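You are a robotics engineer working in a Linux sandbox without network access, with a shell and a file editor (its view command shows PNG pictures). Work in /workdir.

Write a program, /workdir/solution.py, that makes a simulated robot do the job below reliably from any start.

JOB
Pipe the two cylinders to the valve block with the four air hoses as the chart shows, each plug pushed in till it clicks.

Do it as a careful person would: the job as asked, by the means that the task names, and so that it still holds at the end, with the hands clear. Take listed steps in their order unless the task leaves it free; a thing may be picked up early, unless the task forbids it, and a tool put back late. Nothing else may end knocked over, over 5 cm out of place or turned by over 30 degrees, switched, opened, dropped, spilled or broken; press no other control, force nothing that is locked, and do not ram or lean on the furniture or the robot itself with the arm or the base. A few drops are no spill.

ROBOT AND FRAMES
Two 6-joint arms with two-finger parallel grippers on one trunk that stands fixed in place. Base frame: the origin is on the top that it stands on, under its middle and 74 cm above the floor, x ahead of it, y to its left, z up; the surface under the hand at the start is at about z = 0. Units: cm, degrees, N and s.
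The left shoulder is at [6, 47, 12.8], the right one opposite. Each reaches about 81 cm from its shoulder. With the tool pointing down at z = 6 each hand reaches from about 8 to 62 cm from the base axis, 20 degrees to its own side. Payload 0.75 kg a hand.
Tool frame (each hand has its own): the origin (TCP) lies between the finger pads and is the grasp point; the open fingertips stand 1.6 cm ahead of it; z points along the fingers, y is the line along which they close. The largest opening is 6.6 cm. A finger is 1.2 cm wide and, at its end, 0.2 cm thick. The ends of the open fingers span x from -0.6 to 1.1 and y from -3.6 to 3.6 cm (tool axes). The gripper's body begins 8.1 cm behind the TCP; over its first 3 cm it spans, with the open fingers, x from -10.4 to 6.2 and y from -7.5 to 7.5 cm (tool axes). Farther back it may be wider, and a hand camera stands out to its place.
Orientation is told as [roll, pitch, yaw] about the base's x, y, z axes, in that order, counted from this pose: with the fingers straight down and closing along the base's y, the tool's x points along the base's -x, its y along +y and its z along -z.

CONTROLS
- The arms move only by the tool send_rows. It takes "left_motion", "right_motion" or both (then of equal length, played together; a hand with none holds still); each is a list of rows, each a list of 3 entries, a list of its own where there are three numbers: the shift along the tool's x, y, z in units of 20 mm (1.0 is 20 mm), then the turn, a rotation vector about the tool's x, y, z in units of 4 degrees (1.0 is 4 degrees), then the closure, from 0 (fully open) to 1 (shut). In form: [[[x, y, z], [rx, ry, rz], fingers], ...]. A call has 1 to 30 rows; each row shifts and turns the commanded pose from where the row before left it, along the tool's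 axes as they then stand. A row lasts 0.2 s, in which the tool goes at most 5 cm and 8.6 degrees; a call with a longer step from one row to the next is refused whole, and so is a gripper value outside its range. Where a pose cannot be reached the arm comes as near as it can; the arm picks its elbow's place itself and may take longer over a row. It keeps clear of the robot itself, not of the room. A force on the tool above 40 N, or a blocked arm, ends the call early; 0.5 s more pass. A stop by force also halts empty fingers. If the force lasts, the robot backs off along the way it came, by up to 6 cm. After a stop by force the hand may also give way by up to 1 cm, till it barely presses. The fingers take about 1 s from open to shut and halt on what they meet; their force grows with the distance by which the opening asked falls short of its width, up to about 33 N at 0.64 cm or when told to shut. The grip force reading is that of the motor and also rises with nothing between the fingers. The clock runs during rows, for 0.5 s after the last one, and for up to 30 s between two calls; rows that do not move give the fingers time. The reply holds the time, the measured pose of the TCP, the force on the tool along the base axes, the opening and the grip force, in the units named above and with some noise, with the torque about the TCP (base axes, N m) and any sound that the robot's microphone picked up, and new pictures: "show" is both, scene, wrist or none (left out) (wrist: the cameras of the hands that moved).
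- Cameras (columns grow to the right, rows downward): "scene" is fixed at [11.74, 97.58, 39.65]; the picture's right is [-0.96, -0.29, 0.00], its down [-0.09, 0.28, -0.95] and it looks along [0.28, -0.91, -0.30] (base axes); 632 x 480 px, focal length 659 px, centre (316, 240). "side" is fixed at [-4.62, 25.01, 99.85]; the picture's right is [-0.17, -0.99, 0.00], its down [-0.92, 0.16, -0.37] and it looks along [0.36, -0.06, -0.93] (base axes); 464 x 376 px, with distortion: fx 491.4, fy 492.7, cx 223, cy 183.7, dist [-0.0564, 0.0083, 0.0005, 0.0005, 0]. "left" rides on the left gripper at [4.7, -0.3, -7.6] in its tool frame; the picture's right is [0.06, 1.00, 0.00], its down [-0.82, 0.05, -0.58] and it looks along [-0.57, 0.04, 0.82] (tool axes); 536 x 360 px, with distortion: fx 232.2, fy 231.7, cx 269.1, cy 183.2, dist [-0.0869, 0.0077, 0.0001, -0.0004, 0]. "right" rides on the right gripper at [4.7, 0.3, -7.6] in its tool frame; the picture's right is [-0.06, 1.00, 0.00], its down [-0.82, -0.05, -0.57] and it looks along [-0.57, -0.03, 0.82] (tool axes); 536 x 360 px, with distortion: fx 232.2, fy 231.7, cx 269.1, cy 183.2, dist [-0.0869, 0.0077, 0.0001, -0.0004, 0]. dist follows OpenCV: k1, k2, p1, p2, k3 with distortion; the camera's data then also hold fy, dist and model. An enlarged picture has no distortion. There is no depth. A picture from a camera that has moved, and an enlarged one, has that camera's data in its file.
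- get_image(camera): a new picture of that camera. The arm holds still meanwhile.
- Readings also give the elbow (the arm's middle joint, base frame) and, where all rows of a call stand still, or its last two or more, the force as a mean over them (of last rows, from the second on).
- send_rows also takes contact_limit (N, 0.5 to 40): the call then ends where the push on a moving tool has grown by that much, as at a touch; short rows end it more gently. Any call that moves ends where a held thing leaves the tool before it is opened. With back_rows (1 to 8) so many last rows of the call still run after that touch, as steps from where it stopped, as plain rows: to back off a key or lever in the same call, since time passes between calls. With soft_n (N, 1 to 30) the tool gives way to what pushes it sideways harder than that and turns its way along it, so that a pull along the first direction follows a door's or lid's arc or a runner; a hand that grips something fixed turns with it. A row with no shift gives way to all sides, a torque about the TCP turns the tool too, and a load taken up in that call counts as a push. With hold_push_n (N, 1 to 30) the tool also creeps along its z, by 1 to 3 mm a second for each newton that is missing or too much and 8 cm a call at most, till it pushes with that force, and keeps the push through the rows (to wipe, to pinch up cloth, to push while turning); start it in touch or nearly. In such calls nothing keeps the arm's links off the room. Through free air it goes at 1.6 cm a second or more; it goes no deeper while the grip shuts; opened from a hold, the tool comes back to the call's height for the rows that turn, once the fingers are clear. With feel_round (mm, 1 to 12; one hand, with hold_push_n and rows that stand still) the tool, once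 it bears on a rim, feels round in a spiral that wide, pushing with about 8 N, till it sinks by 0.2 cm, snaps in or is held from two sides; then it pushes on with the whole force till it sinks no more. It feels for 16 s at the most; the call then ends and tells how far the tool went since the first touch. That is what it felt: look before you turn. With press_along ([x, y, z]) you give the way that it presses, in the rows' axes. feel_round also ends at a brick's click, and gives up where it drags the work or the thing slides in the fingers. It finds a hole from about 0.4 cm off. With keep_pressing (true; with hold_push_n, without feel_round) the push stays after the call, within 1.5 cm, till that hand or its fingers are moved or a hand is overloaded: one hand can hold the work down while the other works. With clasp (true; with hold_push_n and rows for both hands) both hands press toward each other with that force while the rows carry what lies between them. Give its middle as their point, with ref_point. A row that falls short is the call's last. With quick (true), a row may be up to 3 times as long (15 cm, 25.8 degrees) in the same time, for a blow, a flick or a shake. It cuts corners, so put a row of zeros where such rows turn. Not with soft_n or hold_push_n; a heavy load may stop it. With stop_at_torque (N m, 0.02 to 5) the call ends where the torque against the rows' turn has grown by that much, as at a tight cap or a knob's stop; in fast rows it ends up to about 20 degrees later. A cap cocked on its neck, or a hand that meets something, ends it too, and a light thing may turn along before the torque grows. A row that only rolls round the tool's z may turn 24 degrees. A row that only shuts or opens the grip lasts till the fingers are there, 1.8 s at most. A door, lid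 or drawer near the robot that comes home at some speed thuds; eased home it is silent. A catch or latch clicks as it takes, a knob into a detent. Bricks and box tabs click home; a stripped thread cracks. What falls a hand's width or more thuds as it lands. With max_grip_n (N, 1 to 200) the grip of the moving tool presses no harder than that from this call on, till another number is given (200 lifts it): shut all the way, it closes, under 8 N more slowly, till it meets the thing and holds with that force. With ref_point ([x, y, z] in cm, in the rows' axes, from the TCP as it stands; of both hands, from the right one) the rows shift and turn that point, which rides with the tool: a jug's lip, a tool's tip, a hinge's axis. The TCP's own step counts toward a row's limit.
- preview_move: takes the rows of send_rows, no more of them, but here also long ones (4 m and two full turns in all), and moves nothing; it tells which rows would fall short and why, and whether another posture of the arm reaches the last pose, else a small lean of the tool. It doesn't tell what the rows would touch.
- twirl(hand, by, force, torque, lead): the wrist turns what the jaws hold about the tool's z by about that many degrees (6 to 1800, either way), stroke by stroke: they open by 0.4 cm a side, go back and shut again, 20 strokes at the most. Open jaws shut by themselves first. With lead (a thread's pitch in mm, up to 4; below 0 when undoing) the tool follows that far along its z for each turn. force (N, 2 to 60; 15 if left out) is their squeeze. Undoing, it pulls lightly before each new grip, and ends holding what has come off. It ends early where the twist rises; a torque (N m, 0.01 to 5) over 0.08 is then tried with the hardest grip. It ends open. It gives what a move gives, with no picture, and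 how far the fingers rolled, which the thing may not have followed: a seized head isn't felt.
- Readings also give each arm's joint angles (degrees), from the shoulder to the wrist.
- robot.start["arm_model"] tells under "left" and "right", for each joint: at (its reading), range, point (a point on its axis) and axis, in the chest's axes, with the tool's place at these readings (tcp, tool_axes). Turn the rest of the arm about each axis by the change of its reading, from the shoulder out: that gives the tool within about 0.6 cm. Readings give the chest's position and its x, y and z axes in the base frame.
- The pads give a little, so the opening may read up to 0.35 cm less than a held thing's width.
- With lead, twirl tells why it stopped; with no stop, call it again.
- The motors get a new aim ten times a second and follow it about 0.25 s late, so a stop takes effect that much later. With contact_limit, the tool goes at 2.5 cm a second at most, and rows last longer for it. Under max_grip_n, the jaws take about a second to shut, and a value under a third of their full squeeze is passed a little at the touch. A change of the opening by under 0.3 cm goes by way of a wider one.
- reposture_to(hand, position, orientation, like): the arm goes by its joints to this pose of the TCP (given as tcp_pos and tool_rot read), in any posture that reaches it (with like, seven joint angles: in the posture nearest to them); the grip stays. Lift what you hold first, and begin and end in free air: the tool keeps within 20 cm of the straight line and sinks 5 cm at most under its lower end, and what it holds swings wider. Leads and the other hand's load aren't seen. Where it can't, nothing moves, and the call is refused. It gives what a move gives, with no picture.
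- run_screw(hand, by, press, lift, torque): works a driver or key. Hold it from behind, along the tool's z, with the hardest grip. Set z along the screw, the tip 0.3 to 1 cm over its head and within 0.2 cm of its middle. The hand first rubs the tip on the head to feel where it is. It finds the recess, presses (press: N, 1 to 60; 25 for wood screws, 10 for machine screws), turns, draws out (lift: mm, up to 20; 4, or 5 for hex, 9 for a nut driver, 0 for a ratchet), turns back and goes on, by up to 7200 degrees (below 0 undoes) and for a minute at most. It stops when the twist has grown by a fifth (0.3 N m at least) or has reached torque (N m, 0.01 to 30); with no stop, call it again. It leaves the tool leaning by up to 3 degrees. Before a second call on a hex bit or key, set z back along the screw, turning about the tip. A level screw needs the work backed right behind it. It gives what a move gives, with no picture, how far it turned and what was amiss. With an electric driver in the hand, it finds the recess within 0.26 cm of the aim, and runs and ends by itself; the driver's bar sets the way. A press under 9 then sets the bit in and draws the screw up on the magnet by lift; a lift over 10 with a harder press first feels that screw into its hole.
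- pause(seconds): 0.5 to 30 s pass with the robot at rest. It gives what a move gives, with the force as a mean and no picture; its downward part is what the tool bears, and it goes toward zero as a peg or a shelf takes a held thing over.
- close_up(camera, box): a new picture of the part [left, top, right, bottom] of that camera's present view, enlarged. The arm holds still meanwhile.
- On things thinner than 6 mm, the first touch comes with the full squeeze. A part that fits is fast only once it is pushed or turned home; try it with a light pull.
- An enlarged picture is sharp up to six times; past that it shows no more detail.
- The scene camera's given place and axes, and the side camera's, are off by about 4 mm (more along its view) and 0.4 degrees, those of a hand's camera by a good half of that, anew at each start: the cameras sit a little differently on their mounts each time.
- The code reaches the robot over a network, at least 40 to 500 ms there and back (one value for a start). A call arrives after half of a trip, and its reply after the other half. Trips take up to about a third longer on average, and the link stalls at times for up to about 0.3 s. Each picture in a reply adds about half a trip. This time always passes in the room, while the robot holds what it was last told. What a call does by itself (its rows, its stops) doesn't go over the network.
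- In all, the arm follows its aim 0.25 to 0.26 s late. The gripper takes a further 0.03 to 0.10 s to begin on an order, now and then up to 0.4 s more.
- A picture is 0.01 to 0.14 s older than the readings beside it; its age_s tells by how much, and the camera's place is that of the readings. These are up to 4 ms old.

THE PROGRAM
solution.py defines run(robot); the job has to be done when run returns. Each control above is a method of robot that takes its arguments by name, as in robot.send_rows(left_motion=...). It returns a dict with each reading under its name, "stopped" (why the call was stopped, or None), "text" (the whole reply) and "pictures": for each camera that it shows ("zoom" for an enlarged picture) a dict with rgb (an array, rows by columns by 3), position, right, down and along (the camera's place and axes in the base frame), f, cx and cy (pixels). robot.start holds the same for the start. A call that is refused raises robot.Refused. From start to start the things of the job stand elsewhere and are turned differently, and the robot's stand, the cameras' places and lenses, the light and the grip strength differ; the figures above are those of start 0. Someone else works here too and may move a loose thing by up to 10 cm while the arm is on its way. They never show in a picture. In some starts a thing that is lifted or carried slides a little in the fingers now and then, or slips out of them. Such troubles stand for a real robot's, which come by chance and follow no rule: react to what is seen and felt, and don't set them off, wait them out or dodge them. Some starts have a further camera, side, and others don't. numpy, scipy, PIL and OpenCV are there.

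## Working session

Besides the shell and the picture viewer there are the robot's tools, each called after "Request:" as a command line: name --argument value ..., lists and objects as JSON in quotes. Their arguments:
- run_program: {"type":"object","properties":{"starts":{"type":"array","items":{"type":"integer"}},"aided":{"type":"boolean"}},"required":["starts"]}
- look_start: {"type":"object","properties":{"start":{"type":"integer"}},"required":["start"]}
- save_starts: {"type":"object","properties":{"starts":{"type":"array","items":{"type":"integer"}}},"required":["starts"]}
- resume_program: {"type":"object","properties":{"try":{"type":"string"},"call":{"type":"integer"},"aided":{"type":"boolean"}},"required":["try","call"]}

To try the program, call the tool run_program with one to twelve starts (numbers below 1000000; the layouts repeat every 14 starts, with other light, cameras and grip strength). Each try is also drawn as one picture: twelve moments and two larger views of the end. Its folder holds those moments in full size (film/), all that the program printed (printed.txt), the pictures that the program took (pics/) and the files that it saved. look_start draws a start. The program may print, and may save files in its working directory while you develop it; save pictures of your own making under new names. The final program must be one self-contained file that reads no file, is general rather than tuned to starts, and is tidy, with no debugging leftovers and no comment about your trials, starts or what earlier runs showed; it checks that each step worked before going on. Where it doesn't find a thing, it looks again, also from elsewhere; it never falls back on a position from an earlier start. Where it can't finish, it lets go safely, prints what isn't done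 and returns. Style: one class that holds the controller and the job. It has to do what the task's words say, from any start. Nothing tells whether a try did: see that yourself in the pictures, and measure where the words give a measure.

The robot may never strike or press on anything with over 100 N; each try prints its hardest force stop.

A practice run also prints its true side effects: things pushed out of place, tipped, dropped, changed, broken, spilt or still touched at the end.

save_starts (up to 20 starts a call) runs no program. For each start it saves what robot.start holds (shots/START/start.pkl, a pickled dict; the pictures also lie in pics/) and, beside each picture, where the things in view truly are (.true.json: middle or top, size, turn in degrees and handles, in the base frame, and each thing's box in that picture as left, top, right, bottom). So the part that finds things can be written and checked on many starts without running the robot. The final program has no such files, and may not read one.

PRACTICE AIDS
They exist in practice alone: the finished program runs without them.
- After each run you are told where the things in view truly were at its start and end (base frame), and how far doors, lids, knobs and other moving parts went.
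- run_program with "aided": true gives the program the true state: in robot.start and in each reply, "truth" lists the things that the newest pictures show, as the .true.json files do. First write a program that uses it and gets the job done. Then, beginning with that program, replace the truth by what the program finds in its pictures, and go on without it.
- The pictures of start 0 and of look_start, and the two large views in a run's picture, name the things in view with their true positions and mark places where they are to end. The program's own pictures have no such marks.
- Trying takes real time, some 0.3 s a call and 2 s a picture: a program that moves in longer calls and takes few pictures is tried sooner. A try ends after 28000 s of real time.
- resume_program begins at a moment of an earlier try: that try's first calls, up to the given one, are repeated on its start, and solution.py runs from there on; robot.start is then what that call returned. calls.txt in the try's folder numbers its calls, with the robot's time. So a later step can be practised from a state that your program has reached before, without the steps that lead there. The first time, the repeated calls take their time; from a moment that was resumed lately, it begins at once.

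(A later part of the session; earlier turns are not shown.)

```bash
cd /workdir; cat dev/p2_see.py
```

```text
from p1_geo import *


# Pictures. A view holds a white-balanced picture, its lens, and the camera's place and axes.

def camera_pose(picture):
    u, _, v = np.linalg.svd(np.array([picture['right'], picture['down'], picture['along']]).T)
    return np.array(picture['position'], float), u @ v


def bent(view, flat):
    k1, k2 = view.bend[:2]
    square = np.minimum((flat ** 2).sum(-1, keepdims=True), 4)
    return flat * (1 + square * (k1 + square * k2))


def project(view, points):
    local = (points - view.place) @ view.axes
    return bent(view, local[..., :2] / np.maximum(local[..., 2:], 0.1)) * view.focal + view.middle


def sight(view, pixels):
    """Directions in which the pixels look."""
    flat = seen = (pixels - view.middle) / view.focal
    for _ in range(12):
        flat = flat + seen - bent(view, flat)
    rays = np.concatenate([flat, np.ones_like(flat[..., :1])], -1) @ view.axes.T
    return rays / np.linalg.norm(rays, axis=-1, keepdims=True)


def on_plane(view, pixels, point, normal=UP):
    rays = sight(view, pixels)
    return view.place + rays * ((point - view.place) @ normal / (rays @ normal))[..., None]


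def sample(image, pixels):
    """The image's values at a two-dimensional array of pixels."""
    return cv2.remap(image, pixels.astype(np.float32), None, cv2.INTER_LINEAR, borderMode=cv2.BORDER_REPLICATE)


def in_picture(view, pixels, margin=0):
    return ((pixels >= margin) & (pixels <= np.array(view.rgb.shape[1::-1]) - 1 - margin)).all(-1)


def grey_gains(rgb):
    """The factors that take the colour cast out of a picture of mostly grey things."""
    logs = np.log(rgb[::2, ::2].reshape(-1, 3) + 2.0)
    logs = logs[(logs.mean(1) > np.log(55)) & (logs.max(1) < np.log(250))]
    casts = logs - logs.mean(1, keepdims=True)
    cast = np.median(casts, 0)
    for _ in range(3):
        off = np.linalg.norm(casts - cast, axis=1)
        cast = casts[off <= np.percentile(off, 60)].mean(0)
    return np.exp(-cast).astype(np.float32)


def tint(rgb, colour):
    """How much each pixel has of a colour: as a level that mixes linearly, and as a likeness from 0 to 1."""
    r, g, b = np.moveaxis(rgb, -1, 0)
    if colour == 'black':
        bright = rgb.max(-1)
        grey = np.clip(2 - (bright - rgb.min(-1)) / (0.25 * bright + 8), 0, 1)
        return -bright, np.clip(1.9 - bright / (0.42 * np.percentile(bright, 75) + 5), 0, 1) * grey
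    amount, purity, full = {'red': (r - (g + b) / 2, r - np.maximum(g, b) - abs(g - b), 0.3),
                            'yellow': ((r + g) / 2 - b, np.minimum(r, g) - b - abs(r - g) / 2, 0.35),
                            'blue': (b - r, np.minimum(b - r, 2 * (g - r)), 0.4)}[colour]
    return amount, np.clip(purity / (rgb.max(-1) + 8) / full * 1.3 - 0.3, 0, 1)


def outline(view, place_points, part, spacing=3.0):
    """Points on the silhouette of a turned part, in its own frame, with their outward normals in the picture."""
    points = turned(part)
    pixels = project(view, place_points(points))
    hull = cv2.convexHull(pixels.astype(np.float32), returnPoints=False).ravel()
    hull = np.r_[hull, hull[0]]
    sides = np.diff(pixels[hull], axis=0)
    lengths = np.linalg.norm(sides, axis=1) + 1e-9
    ends = np.r_[0, np.cumsum(lengths)]
    stops = np.linspace(0, ends[-1], int(np.clip(ends[-1] / spacing, 12, 300)), endpoint=False)
    side = np.searchsorted(ends, stops, 'right') - 1
    share = ((stops - ends[side]) / lengths[side])[:, None]
    normals = sides[side, ::-1] * [1, -1] / lengths[side, None]
    return points[hull[side]] * (1 - share) + points[hull[side + 1]] * share, normals, pixels[hull]


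def outside(pixels, hulls, margin=2.0):
    return np.array([all(cv2.pointPolygonTest(hull.astype(np.float32), tuple(map(float, pixel)), True) < -margin
                         for hull in hulls) for pixel in pixels], bool)


def find_edges(amount, likeness, pixels, normals, reach, sign):
    """How far along each normal the best edge lies, and its strength. The tinted side is inside for sign 1,
    outside for sign -1; for sign 0 any edge counts."""
    steps = np.arange(-reach - 3, reach + 3.1, 0.5)
    across = pixels[:, None] + normals[:, None] * steps[:, None]
    aside = normals[:, None, ::-1] * [1, -1]
    levels, likes = (sum(sample(image, across + aside * k) for k in (-1, 0, 1)) / 3 for image in (amount, likeness))
    fall = levels[:, 3:-7] - levels[:, 7:-3]
    change = np.clip((likes[:, :-10] - likes[:, 10:]) * sign, 0, 1) if sign else np.ones_like(fall)
    fall = np.maximum(fall * sign, 0) if sign else abs(fall)
    rows = np.arange(len(pixels))
    peaks = (fall[:, 1:-1] >= fall[:, :-2]) & (fall[:, 1:-1] >= fall[:, 2:])
    best = 1 + (peaks * (np.sqrt(fall) * change)[:, 1:-1] / (1 + (steps[6:-6] / reach) ** 2)).argmax(1)
    before, at, after = (fall[rows, best + k] for k in (-1, 0, 1))
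    fine = np.clip((after - before) / (2 * np.maximum(2 * at - before - after, 1e-3)), -1, 1)
    strength = np.minimum(at / 12, 1) * np.minimum(change[rows, best] * 2, 1) * peaks[rows, best - 1]
    return steps[5 + best] + fine / 2, strength


def fit_parts(view, colour, parts, centre, frame, spread, start=np.zeros(5), reaches=(8, 5, 3, 2), hidden=()):
    """Fits turned parts, given as (profile, sign of the edge, weight), to the picture's edges. The five
    unknowns are shifts along the frame's axes and tilts about its last two; spread is how far each may be off."""
    amount, likeness = tint(view.rgb, colour)
    grey = view.rgb.mean(-1)

    def placed(x, points):
        return centre + (x[:3] + points @ turn([0, x[3], x[4]]).T) @ frame.T

    x = np.array(start, float)
    for reach in reaches:
        found, covers = [], list(hidden)
        for profile, sign, weight in parts:
            points, normals, hull = outline(view, lambda p: placed(x, p), profile)
            pixels = project(view, placed(x, points))
            offsets, strength = find_edges(amount if sign else grey, likeness, pixels, normals, reach, sign)
            shown = in_picture(view, pixels, 4) & outside(pixels, hidden if sign else covers)
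            found.append((points, normals, pixels + normals * offsets[:, None], strength * shown * weight))
            covers.append(hull)
        points, normals, edges, weights = (np.concatenate(column) for column in zip(*found))

        def misses(x):
            return ((project(view, placed(x, points)) - edges) * normals).sum(1)

        for _ in range(4):
            miss = misses(x)
            trust = np.sqrt(weights / (1 + (miss / (0.25 * reach)) ** 2)) / 0.9
            pull = 1 / spread / np.sqrt(1 + (x / spread / 2) ** 2)
            slopes = np.array([(misses(x + d) - miss) * 1e3 for d in np.eye(5) / 1e3]).T
            x = x - np.linalg.lstsq(np.vstack([slopes * trust[:, None], np.diag(pull)]),
                                    np.r_[miss * trust, x * pull], rcond=None)[0]
    agree = (weights * (abs(misses(x)) < 1.2))[:len(found[0][0])]
    return SimpleNamespace(centre=placed(x, np.zeros(3)), along=frame @ turn([0, x[3], x[4]])[:, 0],
                           support=agree.mean(), hulls=covers[len(hidden):], dbg=(edges, weights, misses(x)))


def best_start(view, colour, profile, centre, frame, trials, margin=3.0):
    """Of the trial poses, given as for fit_parts, the one whose silhouette best encloses the colour."""
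    likeness = cv2.GaussianBlur(tint(view.rgb, colour)[1], (0, 0), margin / 2)
    points, normals, _ = outline(view, lambda p: centre + p @ frame.T, profile, 2 * margin)
    turns = Rotation.from_rotvec(trials[:, 2:] * [0, 1, 1], degrees=True).as_matrix()
    pixels = project(view, centre + (trials[:, None, :3] + points @ turns.transpose(0, 2, 1)) @ frame.T)
    scores = (sample(likeness, pixels - normals * margin) - sample(likeness, pixels + normals * margin)).mean(1)
    return trials[scores.argmax()]


def trial_poses(*spans):
    return np.array(np.meshgrid(*spans)).reshape(5, -1).T.astype(float)


def fit_held_plug(view, colour, centre, along):
    """The plug between the fingers. The view, the expected pose and the result are in the tool's frame."""
    frame = frame_of(along, np.eye(3)[1])
    trials = trial_poses(np.arange(-1.6, 1.61, 0.08), np.arange(-0.2, 0.21, 0.1), np.arange(-0.9, 0.91, 0.3), (-20, 0, 20), 0)
    start = best_start(view, colour, BARREL, centre, frame, trials)
    return fit_parts(view, colour, ((BARREL, 1, 1), (FERRULE, 0, 0.5), (PIN, 0, 0.5)), centre, frame,
                     np.array([1, 0.1, 0.5, 5, 2]), start * [1, 1, 1, 0.5, 1])


def fit_port(view, top, doubt, hidden=()):
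    """The middle of the port that is expected at top."""
    frame = frame_of(UP, np.cross(UP, top - view.place))
    span = np.linspace(-doubt, doubt, int(doubt * 20) + 1)
    start = best_start(view, 'blue', COLLAR, top, frame, trial_poses(span, span, 0, 0, 0))
    return fit_parts(view, 'blue', ((COLLAR, 1, 1), (MOUTH, -1, 1)), top, frame,
                     np.array([0.1, 0.25, 0.2, 0.3, 0.3]), start, hidden=hidden)


def fit_lying_plug(view, colour, centre, along, doubt, hidden=()):
    """The loose plug that is expected at centre, seen from above."""
    frame = frame_of(along, np.cross(UP, along))
    span = np.linspace(-doubt, doubt, 13)
    start = best_start(view, colour, BARREL, centre, frame, trial_poses(span, span, 0, 0, np.arange(-18, 19, 6)))
    return fit_parts(view, colour, ((BARREL, 1, 1), (FERRULE, 0, 0.5), (PIN, 0, 0.3)), centre, frame,
                     np.array([1, 1, 0.4, 2, 10]), start, hidden=hidden)


def covered(view, solids, grow=0):
    """A picture that is 1 where one of the convex solids shows."""
    mask = np.zeros(view.rgb.shape[:2], np.uint8)
    for points in solids:
        ahead = points[(points - view.place) @ view.axes[:, 2] > 0.8]
        if len(ahead) > 2:
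            pixels = np.clip(project(view, ahead), -5000, 5000).astype(np.int32)
            cv2.fillConvexPoly(mask, cv2.convexHull(pixels), 1)
    return cv2.dilate(mask, np.ones((2 * grow + 1,) * 2, np.uint8)).astype(np.float32)


def find_lying_plugs(view, colour, hidden, doubtful, cell=0.16):
    """Plugs of a colour on the table as (score, centre, along): a barrel with a hose at one end only.
    The picture is masked where hidden, and counts less where doubtful."""
    corner = np.r_[view.place[:2] - 36, PLUG_RADIUS]
    steps = np.arange(0, 72, cell)
    table = corner + np.stack([*np.meshgrid(steps, steps), np.zeros((len(steps),) * 2)], -1)
    pixels = project(view, table)
    slant = (table - view.place) @ view.axes
    shown = in_picture(view, pixels) & (slant[..., 2] > 0.55 * np.linalg.norm(slant, axis=-1))
    shown &= sample(hidden, pixels) < 0.5
    if not shown.any():
        return []
    flat = sample(view.rgb, pixels)
    amount, likeness = tint(flat, colour)
    if colour == 'black':
        filled = np.where(shown, -amount, np.median(-amount[shown])).clip(0, 255).astype(np.uint8)
        amount, least, cut = 1 + amount / (cv2.medianBlur(filled, 45) + 1.0), 0.55, 0.6
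        amount = ndimage.grey_closing(amount, 3)
        likeness = 1 - np.max([tint(flat, other)[1] for other in COLOURS[1:]], 0)
    else:
        likeness, least, cut = ndimage.maximum_filter(likeness, 3), 15, 0.45
    strongest = ndimage.maximum_filter(cv2.GaussianBlur(amount * likeness * shown, (0, 0), 1.5), 13)
    likeness = (np.clip((amount / np.maximum(strongest, least) - cut) / 0.25, 0, 1) * likeness * shown).astype(np.float32)
    global DBG; DBG = flat, likeness, corner
    blobs = cv2.GaussianBlur(likeness, (0, 0), 0.45 / cell)
    peaks = np.argwhere((blobs == ndimage.maximum_filter(blobs, 9)) & (blobs > 0.45))[:, ::-1]
    peaks = peaks[np.argsort(-blobs[peaks[:, 1], peaks[:, 0]])[:60]]
    shifts = (np.arange(-4, 5) + 1j * np.arange(-4, 5)[:, None]).ravel()
    headings = np.exp(1j * np.radians(np.arange(0, 360, 8)))
    found = []
    for peak in peaks:
        middles, ways = (a.reshape(-1, 1) for a in np.meshgrid(peak[0] + 1j * peak[1] + shifts, headings))

        def seen(along, across):
            spots = middles + ways * (np.array(along)[:, None] + 1j * np.array(across)).ravel() / cell
            return sample(likeness, np.stack([spots.real, spots.imag], -1)).reshape(-1, len(along), len(across))

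        def line(sign):
            return seen(sign * np.array([2.5, 3.0, 3.5, 4.0]), np.arange(-0.6, 0.61, 0.2)).max(2).mean(1)

        body = seen((-1.1, -0.7, -0.3, 0.2, 0.6, 1), (-0.42, 0, 0.42))
        barrel = np.min([part.mean((1, 2)) for part in (body[:, :3], body[:, 3:], body[..., ::2])], 0)
        beside = seen((-0.9, -0.3, 0.3, 0.9), (-1, 1)).mean((1, 2)) + seen((-1.8, 1.65), (-0.55, 0.55)).mean((1, 2))
        scores = barrel - 0.6 * beside + 0.25 * (line(-1) - line(1)) - 0.2 * seen((-1.8, -1.6), (-0.15, 0, 0.15)).min((1, 2))
        best = scores.argmax()
        middle, way = middles[best, 0] * cell, ways[best, 0]
        centre = corner + [middle.real, middle.imag, 0]
        score = scores[best] - 0.25 * sample(doubtful, project(view, centre[None, None]))[0, 0]
        found.append((score, centre, np.array([way.real, way.imag, 0])))
    found.sort(key=lambda plug: -plug[0])
    return [plug for k, plug in enumerate(found)
            if plug[0] > 0.5 and all(np.linalg.norm(plug[1] - better[1]) > 1.2 for better in found[:k])]


def find_fingertips(brightest, expected):
    """The outer corners of the two open fingers, in a picture that holds each pixel's brightest value."""
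    corners = []
    for (u, v), inward in zip(expected, (1, -1)):
        offsets = np.stack(np.meshgrid(np.arange(-22, 22, 0.25), np.arange(-22, 22, 0.25)), -1)
        patch = sample(brightest, offsets + [u, v])
        dark = patch < (np.percentile(patch, 8) + np.percentile(patch, 60)) / 2
        labels = ndimage.label(ndimage.binary_opening(dark, iterations=2))[0]
        finger = offsets[labels == np.bincount(labels[labels > 0]).argmax()]
        corners.append(finger[(finger @ [0.54 * inward, -0.84]).argmax()] + [u, v])
    return np.array(corners)


def find_rings(view):
    """Pixels of the holes in all blue rings."""
    r, b = view.rgb[..., 0], view.rgb[..., 2]
    blue = cv2.GaussianBlur((b - r) / (b + r + 30), (0, 0), 0.6)
    holes = []
    for threshold in (0.2, 0.27, 0.14):
        labels = ndimage.label(blue > threshold)[0]
        for number, box in enumerate(ndimage.find_objects(labels), 1):
            ring = labels[box] == number
            disc = ndimage.binary_fill_holes(ring)
            if not 35 < disc.sum() < 3000 or not 0 < (disc & ~ring).sum() < 0.35 * disc.sum():
                continue
            pixels = np.argwhere(disc)
            short, long = 2 * np.sqrt(np.linalg.eigvalsh(np.cov(pixels.T)))
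            depth = np.maximum(0.9 * np.median(blue[box][ring]) - blue[box], 1e-6)
            hole = np.array(ndimage.center_of_mass(depth * (ndimage.binary_dilation(disc & ~ring) & disc)))
            round_enough = short > 0.4 * long and disc.sum() > 0.9 * np.pi * short * long
            centred = np.linalg.norm(hole - pixels.mean(0)) < 0.45 * long
            hole = hole[::-1] + [box[1].start, box[0].start]
            if round_enough and centred and all(np.linalg.norm(hole - other) > 3 for other in holes):
                holes.append(hole)
    return np.array(holes).reshape(-1, 2)


def match_pattern(seen, model, most_turn, most_shift, tolerance):
    """Pairs (model index, seen index) for the similarity that lays most model points on seen ones."""
    seen, model = seen[:, 0] + 1j * seen[:, 1], model[:, 0] + 1j * model[:, 1]
    best, pairs = 0, []
    for a, b in zip(*np.triu_indices(len(model), 1)):
        for i, j in zip(*np.nonzero(~np.eye(len(seen), dtype=bool))):
            scale = (seen[j] - seen[i]) / (model[b] - model[a])
            shift = abs(seen[i] - model[a])
            if abs(np.log(abs(scale) + 1e-9)) > 0.25 or abs(np.angle(scale, deg=True)) > most_turn or shift > most_shift:
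                continue
            gaps = abs((seen[i] + (model - model[a]) * scale)[:, None] - seen)
            allowed = tolerance + 0.08 * np.minimum(abs(model - model[a]), abs(model - model[b]))
            score = np.maximum(1 - (gaps.min(1) / allowed) ** 2, 0).sum() - 0.3 * shift / most_shift
            if score > best:
                best = score
                pairs = [(k, n) for k, n in enumerate(gaps.argmin(1))
                         if gaps[k, n] < allowed[k] and gaps[:, n].argmin() == k]
    return pairs
```

```bash
cd /workdir; cat dev/p3_arm.py
```

```text
from p2_see import *


class Arm:
    """Drives the left arm and does the job. Poses are true ones: the readings corrected by the calibration."""

    def __init__(self, robot, side='left', other=None):
        self.robot, self.side, self.shoulder = robot, side, SHOULDERS[side]
        self.sign = np.sign(self.shoulder[1])
        self.other = other or type(self)(robot, 'right', self)
        self.now = robot.start
        self.closure = 0.0
        self.lag = np.zeros(6)
        self.body = np.vstack([lattice(*box) for box in HAND_BOXES])
        picture = robot.start['pictures'][self.side]
        self.gains = grey_gains(picture['rgb'])
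        place, axes = self.reading()
        camera_place, camera_axes = camera_pose(picture)
        self.told_mount = axes.T @ (camera_place - place), axes.T @ camera_axes
        self.sightings = []
        self.fingertips = None
        self.adopt(np.r_[np.zeros(11), 23, 15, 0])
        self.chart = np.array([CHART_EDGE, 0, 0])
        self.wanted, self.seated = {}, {}
        self.held = None
        self.clicks = self.pops = 0

    def note(self, *words):
        pass

    # Kinematics

    def forward(self, q):
        base = spin(2, -q[0])
        elbow = self.shoulder + (base @ spin(1, q[1] + ELBOW_OFFSET))[:, 2] * UPPER_ARM
        fore = base @ spin(1, q[1] + q[2] - 90)
        axes = fore @ spin(0, -q[3]) @ spin(1, q[4]) @ spin(0, -q[5]) @ FLANGE
        return elbow + fore[:, 0] * FOREARM + axes[:, 2] * HAND, axes

    def inverse(self, place, axes):
        """Joint angles for a pose, with the wrist bent forward."""
        wrist = place - axes[:, 2] * HAND - self.shoulder
        far = np.clip(np.linalg.norm(wrist), 1, UPPER_ARM + FOREARM - 1e-3)
        swing = heading_of(wrist)
        rise = 90 - angle_between(wrist, UP)
        upper = np.degrees(np.arccos((UPPER_ARM ** 2 + far ** 2 - FOREARM ** 2) / (2 * UPPER_ARM * far)))
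        lower = np.degrees(np.arccos((FOREARM ** 2 + far ** 2 - UPPER_ARM ** 2) / (2 * FOREARM * far)))
        lift = 90 - rise - upper - ELBOW_OFFSET
        m = (spin(2, swing) @ spin(1, lower - rise)).T @ axes @ FLANGE.T
        return np.array([-swing, lift, lower - rise + 90 - lift, -np.degrees(np.arctan2(m[1, 0], -m[2, 0])),
                         np.degrees(np.arccos(np.clip(m[0, 0], -1, 1))), -np.degrees(np.arctan2(m[0, 1], m[0, 2]))])

    def carry_wrist(self, q, place, point=np.zeros(3)):
        """The first three joints that bring a point of the tool to place while the wrist's joints stay as in q."""
        def where(angles):
            tcp, axes = self.forward(angles)
            return tcp + axes @ point

        q = q.copy()
        for _ in range(12):
            here = where(q)
            miss = place - here
            if miss @ miss < 1e-5:
                break
            slope = np.array([(where(q + d) - here) * 10 for d in np.eye(6)[:3] / 10]).T
            q[:3] += np.clip(np.linalg.solve(slope.T @ slope + 1e-4 * np.eye(3), slope.T @ miss), -10, 10)
        return q

    # Moving

    def call(self, name, **arguments):
        reply = getattr(self.robot, name)(**arguments)
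        if self.side + '_tcp_pos' in reply:
            before = self.other.joints()
            self.now = self.other.now = reply
            self.other.lag = self.other.lag + before - self.other.joints()
        for line in reply['text'].splitlines():
            if line.startswith('heard'):
                self.clicks += 'snap' in line
                self.pops += 'pop' in line
        return reply

    def reading(self):
        axes = Rotation.from_euler('xyz', self.now[self.side + '_tool_rot'], degrees=True).as_matrix()
        return np.array(self.now[self.side + '_tcp_pos']), axes @ FINGERS_DOWN

    def joints(self):
        return self.inverse(*self.reading()) + self.offsets

    def pose(self):
        return self.forward(self.joints())

    def force(self):
        return np.array(self.now[self.side + '_ft_force'])

    def opening(self):
        return self.now[self.side + '_gripper_width']

    def posture(self, place, axes):
        """The joint angles for a pose, or None where it is not within easy reach."""
        q = self.inverse(place, axes)
        read = q - self.offsets
        wrist = place - axes[:, 2] * HAND - self.shoulder
        easy = ((read > JOINT_LOW + 4).all() and (read < JOINT_HIGH - 3).all() and read[2] > 24 and read[4] > 18
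                and np.hypot(*wrist[:2]) > 12)
        return q if easy else None

    def send(self, poses, **options):
        place, axes = self.reading()
        rows = []
        for goal in poses:
            for next_place, next_axes in poses_between((place, axes), goal, 4.8, 24 if options.get('quick') else 8.4):
                rows.append([(axes.T @ (next_place - place) / 2).tolist(),
                             (turn_between(axes, next_axes) / 4).tolist(), self.closure])
                place, axes = next_place, next_axes
        for first in range(0, len(rows), 30):
            reply = self.call('send_rows', **{self.side + '_motion': rows[first:first + 30]}, **options)
            if reply['stopped']:
                self.lag = np.zeros(6)
                raise RuntimeError(reply['stopped'])
        return reply

    def follow(self, postures, **options):
        """Runs through postures. A joint that turns back is first led across the play of its friction.
        The lag is how far each joint's command lies ahead of the joint."""
        last = self.joints()
        play = before = np.clip(self.lag, -JOINT_PLAY, JOINT_PLAY)
        aims = []
        for q in postures:
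            play = np.where(abs(q - last) > 0.03, np.sign(q - last) * JOINT_PLAY, play)
            aims.append(self.forward(q - self.offsets + play - before))
            last = q
        reply = self.send(aims, **options)
        self.lag = self.lag + play - before + last - self.joints() if len(aims) == 1 else play
        return reply

    def lead(self, lag):
        """Sets how far each joint's command lies ahead of the joint."""
        q = self.joints()
        self.send([self.forward(q - self.offsets + lag - self.lag)])
        self.lag = q + lag - self.joints()

    def relax(self):
        self.lead(np.zeros(6))

    def line(self, place, axes=None, step=3.0, **options):
        start = self.pose()
        poses = poses_between(start, (place, start[1] if axes is None else axes), step)
        return self.follow([self.inverse(*pose) for pose in poses], **options)

    def shift(self, by, **options):
        return self.line(self.pose()[0] + by, **options)

    def grip(self, opening):
        self.closure = 1 - opening / FULL_OPENING
        return self.follow([self.joints()])

    def where(self, point):
        place, axes = self.pose()
        return place + axes @ point

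    def nudge(self, point, by):
        """A small move of a point of the tool. The wrist, whose joints stick and slip, is left as it is."""
        q = self.joints()
        change = self.carry_wrist(q, self.where(point) + by, point) - q
        return self.follow([q + change * (abs(change) > JOINT_SLIGHT)])

    def dip(self, point):
        """How a point of the tool moves, and the shoulder turns, for 1 cm that the shoulder alone lowers it."""
        change = np.eye(6)[1] / 10
        place, axes = self.forward(self.joints() + change)
        way = place + axes @ point - self.where(point)
        return way / -way[2], change / -way[2]

    def creep(self, point, target, height, within=0.06, tries=6):
        """Brings a point of the tool to a height from which the shoulder alone lowers it on to the target."""
        for _ in range(tries):
            way = self.dip(point)[0]
            miss = target - way * height - self.where(point)
            if np.linalg.norm(miss + way * miss[2]) < within and abs(miss[2]) < 0.1 + within:
                break
            self.nudge(point, miss * min(1, 1.5 / np.linalg.norm(miss)))

    def leg(self, start, end, arches):
        """Postures between two others: the wrist's joints turn evenly, the TCP runs straight or in an arch."""
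        first, last = self.forward(start)[0], self.forward(end)[0]
        best = None
        for arch in arches:
            postures = [self.carry_wrist(start + (end - start) * t,
                                    first + (last - first) * t + UP * arch * min(1, 4 * t, 4 - 4 * t))
                        for t in np.linspace(0, 1, 21)[1:]]
            free = min(min(self.room(*self.forward(q), 3)) for q in postures[1:-2])
            if not ((postures - self.offsets > JOINT_LOW) & (postures - self.offsets < JOINT_HIGH)).all():
                free -= 10
            if best is None or free > best[0] + 0.3:
                best = free, postures
            if free > 2:
                break
        if best[0] < 2: self.note('leg', round(best[0], 1), end.round())
        return best[1]

    def travel(self, *goals, arches=(0, 4, 8, 14), step=3.0):
        path = [self.joints()]
        for goal in goals:
            end = self.posture(*goal)
            if end is None:
                raise RuntimeError('a pose on the way is out of reach')
            path += self.leg(path[-1], end, arches)
        postures, last = [], self.forward(path[0])
        for a, b in zip(path, path[1:]):
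            for t in np.arange(1, 13) / 12:
                q = a + (b - a) * t
                pose = self.forward(q)
                if np.linalg.norm(pose[0] - last[0]) > step or np.linalg.norm(turn_between(last[1], pose[1])) > 6:
                    postures.append(q)
                    last = pose
        return self.follow(postures + [path[-1]])

    # Room to move

    def on_plate(self, x, y, z=0.0):
        return self.origin + self.plate_axes @ [x, y, z]

    def over_plate(self, x, y, z, yaw, tilt, roll=0):
        return self.on_plate(x, y, z), self.plate_axes @ tool_axes(yaw, tilt, roll)

    def reachable(self, spots):
        return (self.over_plate(*spot) for spot in spots if self.posture(*self.over_plate(*spot)) is not None)

    def port(self, name):
        return self.on_plate(*PORTS[name], PORT_TOP)

    def board(self):
        """The middle of the chart's lower edge, and its axes: backward, to the left and up the board."""
        return self.on_plate(*self.chart[:2]), self.plate_axes @ spin(2, self.chart[2]) @ spin(1, CHART_LEAN)

    def clearance(self, points):
        """Distance of each point from the fittings, the chart and the robot's own post and base."""
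        local = (points - self.origin) @ self.plate_axes
        boxes = np.vstack([FITTINGS] + [[x - 0.7, x + 0.7, y - 0.7, y + 0.7, PORT_TOP, 9]
                                        for x, y in (PORTS[name] for name in self.seated)])
        out = np.maximum(boxes[:, 0::2] - local[:, None], local[:, None] - boxes[:, 1::2])
        fittings = (np.linalg.norm(np.maximum(out, 0), axis=2) + np.minimum(out.max(2), 0)).min(1)
        place, axes = self.board()
        board = (points - place) @ axes
        chart = np.maximum.reduce([-board[:, 0], abs(board[:, 1]) - CHART_HALF_WIDTH, board[:, 2] - CHART_LENGTH])
        post = np.hypot(points[:, 0], points[:, 1]) - 6
        base = np.hypot(*(points - self.shoulder)[:, :2].T) - np.where(points[:, 2] < 10, 11, 7)
        return np.minimum.reduce([fittings, chart, post, base])

    def room(self, place, axes, opening):
        body = place + self.body @ axes.T
        fingers = place + finger_points(opening).reshape(-1, 3) @ axes.T
        return min(self.clearance(body).min(), body[:, 2].min()), self.clearance(fingers).min()

    # Looking and calibrating

    def look(self, at=None, times=1.0):
        """A view of the hand's camera, enlarged round a place where one is given."""
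        if at is None:
            picture = self.call('get_image', camera=self.side)['pictures'][self.side]
        else:
            whole = self.placed(self.view_of(self.robot.start['pictures'][self.side]), self.joints() - self.offsets)
            size = np.array(whole.rgb.shape[1::-1])
            half = size / times / 2
            middle = np.clip(project(whole, at), half, size - half)
            box = [int(edge) for edge in (*(middle - half), *(middle + half))]
            picture = self.call('close_up', camera=self.side, box=box)['pictures']['zoom']
        return self.view_of(picture)

    def view_of(self, picture):
        place, axes = camera_pose(picture)
        axes = axes @ self.told_mount[1].T
        view = SimpleNamespace(rgb=picture['rgb'] * self.gains, bend=picture.get('dist', (0, 0)),
                               focal=np.array([picture['f'], picture.get('fy', picture['f'])]),
                               middle=np.array([picture['cx'], picture['cy']]))
        return self.placed(view, self.inverse(place - axes @ self.told_mount[0], axes))

    def placed(self, view, read):
        place, axes = self.forward(read + self.offsets)
        return SimpleNamespace(**{**vars(view), 'read': read, 'tool': (place, axes),
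                                  'place': place + axes @ self.mount[0], 'axes': axes @ self.mount[1]})

    def in_hand(self, view):
        return SimpleNamespace(**{**vars(view), 'place': self.mount[0], 'axes': self.mount[1]})

    def adopt(self, x):
        """Takes a calibration: five joint offsets, the camera's shift and turn, the plate's place and yaw."""
        self.calibration = x
        self.offsets = np.r_[0, x[:5]]
        self.mount = self.told_mount[0] + x[5:8], turn(x[8:11]) @ self.told_mount[1]
        self.origin, self.plate_axes = np.r_[x[11:13], 0], spin(2, x[13])

    def calibrate(self):
        """Fits the calibration to all sightings and returns their typical miss in pixels."""
        spread = np.r_[0.7, 0.7, 4, 4, 4, [0.25] * 3, [0.3] * 3, 1e3, 1e3, 1e3]

        def misses(x):
            self.adopt(x)
            parts = [project(self.placed(view, view.read), np.array([self.port(name) for name in names])) - pixels
                     for view, names, pixels in self.sightings]
            if self.fingertips is not None:
                parts.append((project(self.in_hand(self.sightings[0][0]), FINGERTIPS) - self.fingertips) / 2)
            return np.concatenate(parts).ravel()

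        fit = least_squares(lambda x: np.r_[misses(x) / 0.4, x / spread], self.calibration, loss='soft_l1', f_scale=2)
        return np.percentile(abs(misses(fit.x)), 75)

    def sight_ports(self, view):
        """Names the rings in a view and calibrates with them."""
        first = not self.sightings
        pixels = find_rings(view)
        seen = on_plane(view, pixels, UP * PORT_TOP)
        pairs = match_pattern(seen, np.array([self.port(name) for name in PORTS]), *((60, 30) if first else (15, 6)), 0.5)
        if len(pairs) < (6 if first else 5):
            return False
        self.sightings.append((view, [list(PORTS)[k] for k, _ in pairs], pixels[[n for _, n in pairs]]))
        miss = self.calibrate()
        self.note('ports', len(pairs), round(miss, 2), self.calibration)
        return True

    def find_plate(self, poses):
        """Looks for the ports from these poses, then calibrates the arm on them from further ones."""
        self.closure = 0.0
        for pose in poses:
            self.travel(pose)
            view = self.look()
            gains = grey_gains(view.rgb)
            self.gains, view.rgb = self.gains * gains, view.rgb * gains
            if self.sight_ports(view):
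                break
        else:
            raise RuntimeError('the plate was not found')
        brightest = view.rgb.max(-1)
        for pose in self.reachable(CALIBRATION_POSES[self.side]):
            self.travel(pose, step=3.5)
            view = self.look()
            self.sight_ports(view)
            brightest = np.maximum(brightest, view.rgb.max(-1))
        self.fingertips = find_fingertips(brightest, project(self.in_hand(view), FINGERTIPS))
        miss = self.calibrate()
        self.note('calibrated', len(self.sightings), round(miss, 2), self.calibration)
        if len(self.sightings) < 4 or miss > 1.5:
            raise RuntimeError(f'the {self.side} arm could not be calibrated on the ports')
```

```bash
cd /workdir; sed -n 1,300p dev/p4_job.py
```

```text
from p3_arm import *


class Job(Arm):

    # The chart

    def on_chart(self, spots):
        """Points of the board, given as (to the left, up the board)."""
        place, axes = self.board()
        return place + np.insert(spots, 0, 0, axis=-1) @ axes.T

    def chart_trials(self, view, spots, around, reach, count):
        """Trial poses of the chart, and for each the pixels at which the spots of the board would show."""
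        trials = around + lattice(*np.c_[np.negative(reach), reach], (count, count, count))
        local = np.insert(spots.reshape(-1, 2), 0, 0, axis=-1) @ spin(1, CHART_LEAN).T
        turns = Rotation.from_rotvec(trials * UP, degrees=True).as_matrix()
        points = (trials * (1 - UP))[:, None] + local @ turns.transpose(0, 2, 1)
        return trials, project(view, self.origin + points @ self.plate_axes.T)

    def sight_dots(self, view):
        """Finds the chart by its eight dots and returns the colour of each port, or None."""
        inks = np.dstack([cv2.GaussianBlur(tint(view.rgb, colour)[1], (0, 0), view.focal[0] / 130) for colour in COLOURS])
        probes = np.array(list(CHART_DOTS.values()))[:, None] + [[0, 0], [0.9, 0.9], [0.9, -0.9], [-0.9, 0.9], [-0.9, -0.9]]
        best = self.chart
        for reach, count in (((9, 9, 24), 25), ((1, 1, 4), 11)):
            trials, pixels = self.chart_trials(view, probes, best, reach, count)
            seen = sample(inks, pixels).reshape(len(trials), 2, 4, 5, 4)
            dots = seen[..., 0, :] - seen[..., 1:, :].mean(-2)
            winner = dots.max(2).sum((1, 2)).argmax()
            best = trials[winner]
        picks = [linear_sum_assignment(-group) for group in dots[winner]]
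        weakest = min(group[pick].min() for group, pick in zip(dots[winner], picks))
        self.note('chart', best, round(weakest, 2))
        if weakest < 0.35:
            return None
        self.chart = best
        return dict(zip(CHART_DOTS, (COLOURS[k] for pick in picks for k in pick[1])))

    def read_chart(self):
        for pose in self.reachable(CHART_POSES):
            self.travel(pose)
            colours = self.sight_dots(self.look(self.on_chart(np.array([0.0, 17.0])), 1.4))
            if colours:
                return colours
        raise RuntimeError('the chart could not be read')

    def trace_chart(self, views):
        """Measures the chart's pose more closely, on the lower border of the bright board."""
        border = np.array([(y, 0.45, 0, 1) for y in range(-20, 21)]
                          + [(side * CHART_HALF_WIDTH, up, -side, 0) for side in (-1, 1) for up in range(1, 11)])
        for reach, gap in (((2, 2, 4), 0.4), ((0.4, 0.4, 0.8), 0.15)):
            probes = np.array([border[:, :2] + border[:, 2:] * gap, border[:, :2] - border[:, 2:] * gap])
            scores = 0
            for view in views:
                trials, pixels = self.chart_trials(view, probes, self.chart, reach, 17)
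                light = np.log(cv2.GaussianBlur(view.rgb.mean(-1), (0, 0), 0.8) + 10)
                shown = in_picture(view, pixels) & (sample(covered(view, self.fingers_in(view), 6), pixels) < 0.5)
                inner, outer = np.split(np.where(shown, sample(light, pixels), np.nan), 2, axis=1)
                scores = scores + np.nansum(np.clip(inner - outer, -0.4, 0.4), axis=1)
            self.chart = trials[scores.argmax()]
        self.note('traced', self.chart, round(scores.max(), 1))

    def chart_floor(self):
        """The middle of the chart's lower edge, and level axes: backward, to the left and up."""
        place, axes = self.board()
        return place, axes @ spin(1, -CHART_LEAN)

    def caught_hoses(self):
        """Colour and side of each plug that lies behind the line of the chart's lower edge: its hose may run under it."""
        views = []
        for pose in self.reachable(EDGE_POSES):
            self.travel(pose)
            views.append(self.look())
        self.trace_chart(views)
        place, axes = self.chart_floor()
        caught = set()
        for view in views:
            for colour in COLOURS:
                for score, centre, _ in self.loose_plugs(view, colour):
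                    behind, aside, _ = (centre - place) @ axes
                    if score > 0.75 and -0.5 < behind < 12 and abs(aside) < CHART_HALF_WIDTH + 12:
                        self.note('edge', colour, round(score, 2), behind, aside)
                        caught.add((colour, np.sign(aside)))
        return sorted(caught)

    # Freeing a hose that is caught under the board

    def find_catch(self, view, colour, cell=0.08):
        """Where a hose goes in under the board, and places to take it as (cost, spot, way). None if it lies free."""
        place, axes = self.chart_floor()
        back, aside = np.meshgrid(np.arange(-14, -0.05, cell), np.arange(-38, 38, cell))
        floor = place + np.dstack([back, aside, np.full_like(back, HOSE_RADIUS)]) @ axes.T
        pixels = project(view, floor)
        shown = in_picture(view, pixels) & (sample(covered(view, self.fingers_in(view), 3), pixels) < 0.5)
        inks = {ink: ndimage.binary_opening(shown & (sample(tint(view.rgb, ink)[1], pixels) > least))
                for ink, least in zip(COLOURS, (0.95, 0.45, 0.45, 0.45))}
        mask = inks.pop(colour)
        self.dbg = sample(view.rgb, pixels), mask, inks
        touching = mask & (back > -0.45) & (abs(aside) < CHART_HALF_WIDTH - 0.2)
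        if not touching.any():
            return None
        hose, others = floor[mask], floor[np.any(list(inks.values()), 0)]

        def around(points, spot, radius):
            return points[np.linalg.norm(points - spot, axis=1) < radius]

        one_sided, entry = max(((np.linalg.norm(around(hose, end, 2).mean(0) - end), end)
                                for end in floor[touching][[0, -1]]), key=lambda end: end[0])
        self.note('catch', round(one_sided, 2), (entry - place) @ axes)
        if one_sided < 0.6:
            return None
        holds = []
        for point in around(hose, entry, 15.5)[::30]:
            piece = around(hose, point, 1.3)
            spot = piece.mean(0)
            _, spreads, ways = np.linalg.svd(piece - spot, full_matrices=False)
            reach, gap = np.linalg.norm(spot - entry), np.linalg.norm(others - spot, axis=1).min(initial=1.2)
            if len(piece) > 100 and spreads[0] > 3 * spreads[1] and reach > 5:
                holds.append((-gap - 0.1 * reach, spot, ways[0] * np.sign(ways[0] @ (spot - entry))))
        return entry, sorted(holds, key=lambda hold: hold[0])

    def look_for_catch(self, colour):
        """Looks along this arm's half of the board, and again from further out if the hose shows no end there."""
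        self.closure = 0.0
        for aside in (8, 16):
            poses = list(self.reachable((self.chart[0] - back, self.sign * (aside + out), 21, self.sign * yaw, tilt)
                                        for back, out, yaw, tilt in CATCH_POSES))
            self.travel(*poses[:1])
            view = self.look()
            for _ in range(2):
                self.trace_chart([view])
            catch = self.find_catch(view, colour)
            if catch:
                return catch
        return None

    def take_hose(self, holds):
        for _, spot, way in holds:
            grasp = self.plan_grasp(spot + UP * 0.3, way, 1.0)
            if grasp is None or abs(grasp.skew) > 12:
                continue
            self.note('hold', (spot - self.origin) @ self.plate_axes, way, grasp.cost)
            self.closure = 1 - 1.3 / FULL_OPENING
            self.travel((grasp.place + UP * 7, grasp.axes))
            self.line(grasp.place + UP * 2.2, grasp.axes, step=1.0)
            self.set_down(UP * GRIP_AHEAD, spot + UP * 0.15)
            self.look(spot, 2.5)
            self.grip(0)
            self.relax()
            self.shift(UP * 1.5)
            self.look(spot, 2.5)
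            if 0.1 < self.opening() < 1:
                return spot
            self.grip(2)
            self.shift(UP * 6)
            break
        raise RuntimeError('the hose could not be taken')

    def towing(self, spot, height, heading):
        """A pose that holds the hose over a spot, with its loose end toward heading."""
        turns = [grip_axes(level(heading), np.cross(level(heading), UP), angle) for angle in range(GRIP_ANGLE, 121, 10)]
        poses = [(np.r_[spot[:2], height] - axes[:, 2] * GRIP_AHEAD, axes) for axes in turns]
        poses = [pose for pose in poses if self.posture(*pose) is not None]
        if not poses:
            raise RuntimeError('the hose cannot be drawn out within reach')
        return max(poses, key=lambda pose: min(self.room(*pose, 1)[0], 1.5))

    def pinch_poses(self):
        """Poses above this arm's side edge of the board, beside it and round it."""
        backward, _, upward = self.board()[1].T
        axes = spin(2, self.sign * 7) @ frame_of(-upward, backward * self.sign)
        around = self.on_chart(np.array([self.sign * (CHART_HALF_WIDTH - 3.5), 10.5]))
        beside = around - axes[:, 2] * 9.5
        return (beside + [-4, 0, 9], axes), (beside, axes), (around, axes)

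    def hold_chart(self, poses):
        """Pinches the board's edge, and leans down and outward on it."""
        self.closure = 0.0
        self.travel(poses[0])
        for pose in poses[1:]:
            self.line(*pose, step=1.5)
        self.grip(0)
        if self.opening() < 0.12:
            raise RuntimeError('the chart could not be held')
        self.lead(self.lag + [-3.5 * self.sign, 3, 0, 0, 0, 0])

    def leave_chart(self, poses):
        """Sets the chart back where it was taken and lets go of it."""
        self.relax()
        self.line(*poses[2], step=1.0)
        self.grip(FULL_OPENING)
        self.line(*poses[1], step=1.5)
        self.travel(poses[0])
        self.rest()

    def haul(self, heading, far):
        """Pulls the held hose until it gives, rocking it where it sticks. Tells whether it came free."""
        way, start = level(heading), self.where(UP * GRIP_AHEAD)
        strained = slack = stuck = 0
        for _ in range(45):
            pull, gone = -self.force() @ way, (self.where(UP * GRIP_AHEAD) - start) @ way
            strained, slack, stuck = max(strained, pull), (slack + 1) * (pull < 8), (stuck + 1) * (pull > 19)
            self.note('haul', round(gone, 1), round(pull, 1), self.opening(), self.other.opening())
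            if self.opening() < 0.04 or gone > far or strained > 10 and slack > 2:
                break
            step = way * (gone + np.clip((23 - pull) / 4, -0.5, 2)) + np.cross(way, UP) * -self.sign * 2.5 * (stuck > 1)
            self.line(*self.towing(start + step, TOW_HEIGHT, heading), step=1.0)
            self.shot()
        self.relax()
        return slack > 0 and self.opening() > 0.04

    def draw_out(self, entry, holds):
        """A caught hose sticks fast along its length, but slides sideways when it is pulled back on itself.
        So this hand draws it off the board's corner while the other holds the chart, then lays it down in front."""
        place, axes = self.chart_floor()
        ahead, corner = heading_of(axes[:, 0]), place + axes[:, 1] * self.sign * CHART_HALF_WIDTH
        outward, inward = ahead + self.sign * (90 + PULL_ANGLE), ahead - self.sign * 95
        spot = self.take_hose(holds)
        reach, left = np.linalg.norm(spot - entry), np.linalg.norm(corner - entry)
        begin = entry + axes @ [-4.5, self.sign * reach * 0.75, 0]
        swing = (heading_of(spot - entry) - outward + 180) % 360 - 180
        headings = outward + swing * np.array([0.75, 0.4]) if abs(swing) > 50 else ()
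        self.travel(*(self.towing(entry + level(heading) * reach * 0.8, reach * 0.3, heading) for heading in headings),
                    self.towing(begin, TOW_HEIGHT, outward), arches=(0,))
        self.shot()
        self.other.chart = self.chart
        poses = self.other.pinch_poses()
        try:
            self.other.hold_chart(poses)
            self.shot()
            if self.haul(outward, reach * 0.3 + left + 18):
                tail = min(reach + left + 4, 32)
                clear = corner + axes @ [-11, self.sign * 7, 0]
                self.travel(self.towing(clear, tail, ahead + 180 - self.sign * 25), arches=(0,))
                self.shot()
                lay = [(clear - axes[:, 1] * self.sign * tail * 0.6, tail * 0.5, inward - self.sign * 35),
                       (spot - axes[:, 0] * 2, 1.2, inward)]
            else:
                lay = [((self.where(UP * GRIP_AHEAD) + 2 * begin) / 3 - axes[:, 0] * 2, 1.2, outward)]
        finally:
            self.other.leave_chart(poses)
        self.travel(*(self.towing(*step) for step in lay), arches=(0,))
        self.grip(2)
        self.shift(UP * 8)

    def free_hose(self, colour):
        if not self.sightings:
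            self.other.rest()
            self.find_plate(self.reachable(RIGHT_PLATE_POSES))
        for _ in range(4):
            catch = self.look_for_catch(colour)
            if catch is None:
                return
            self.draw_out(*catch)

    def rest(self):
        self.travel((np.array([25, 40 * self.sign, 25]), FINGERS_DOWN))

    def shot(self):
        pass

    # Taking a plug

    def fingers_in(self, view):
        return view.tool[0] + finger_points(self.opening()) @ view.tool[1].T

    def loose_plugs(self, view, colour):
        corners = self.on_chart(lattice((-CHART_HALF_WIDTH, CHART_HALF_WIDTH), (0.6, CHART_LENGTH), (0, 0), (9, 9, 1))[:, :2])
        ports = [self.port(name) + box_corners([-0.9, 0.9, -0.9, 0.9, -0.5, 2.8 * (name in self.seated)]) for name in PORTS]
        hidden = np.maximum(covered(view, [corners, *ports]), covered(view, self.fingers_in(view), 3))
        fittings = covered(view, [self.origin + box_corners(box) @ self.plate_axes.T for box in FITTINGS])
        self.dbg = hidden
        return find_lying_plugs(view, colour, hidden, fittings)

    def plan_grasp(self, centre, along, least_opening=2.0):
        """The easiest way to take a lying plug, or None. The jaws may stand skew; they turn the plug as they shut."""
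        best = None
        for skew in (0, 12, -12, 22, -22, 32, -32, 42, -42):
            opening = least_opening + abs(skew) * 0.04
            aim = spin(2, skew) @ along
            for angle in (GRIP_ANGLE, 65, 55):
                for lean in (0, 8, -8, 16, -16):
                    cost = abs(angle - GRIP_ANGLE) * 0.15 + lean ** 2 * 0.012 + abs(skew) * 0.1
                    axes = turn(aim, lean) @ grip_axes(aim, np.cross(aim, UP), angle)
                    place = centre - along * 0.15 - axes[:, 2] * GRIP_AHEAD
                    if best and cost > best.cost or any(self.posture(place + UP * z, axes) is None for z in (0, 7)):
                        continue
                    body, fingers = self.room(place, axes, opening)
                    cost += 3 * max(0, 1.4 - body) + 3 * max(0, 0.6 - fingers)
                    if body > 0.5 and fingers > -0.1 and (best is None or cost < best.cost):
                        best = SimpleNamespace(cost=cost, place=place, axes=axes, opening=opening, skew=skew, angle=angle)
        return best

    def rise(self):
        place, axes = self.pose()
        for height in (TRAVEL_HEIGHT, 14, 11):
            goal = np.r_[place[:2], height]
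            if place[2] < height - 1 and self.posture(goal, axes) is not None:
                return [(goal, axes)]
```

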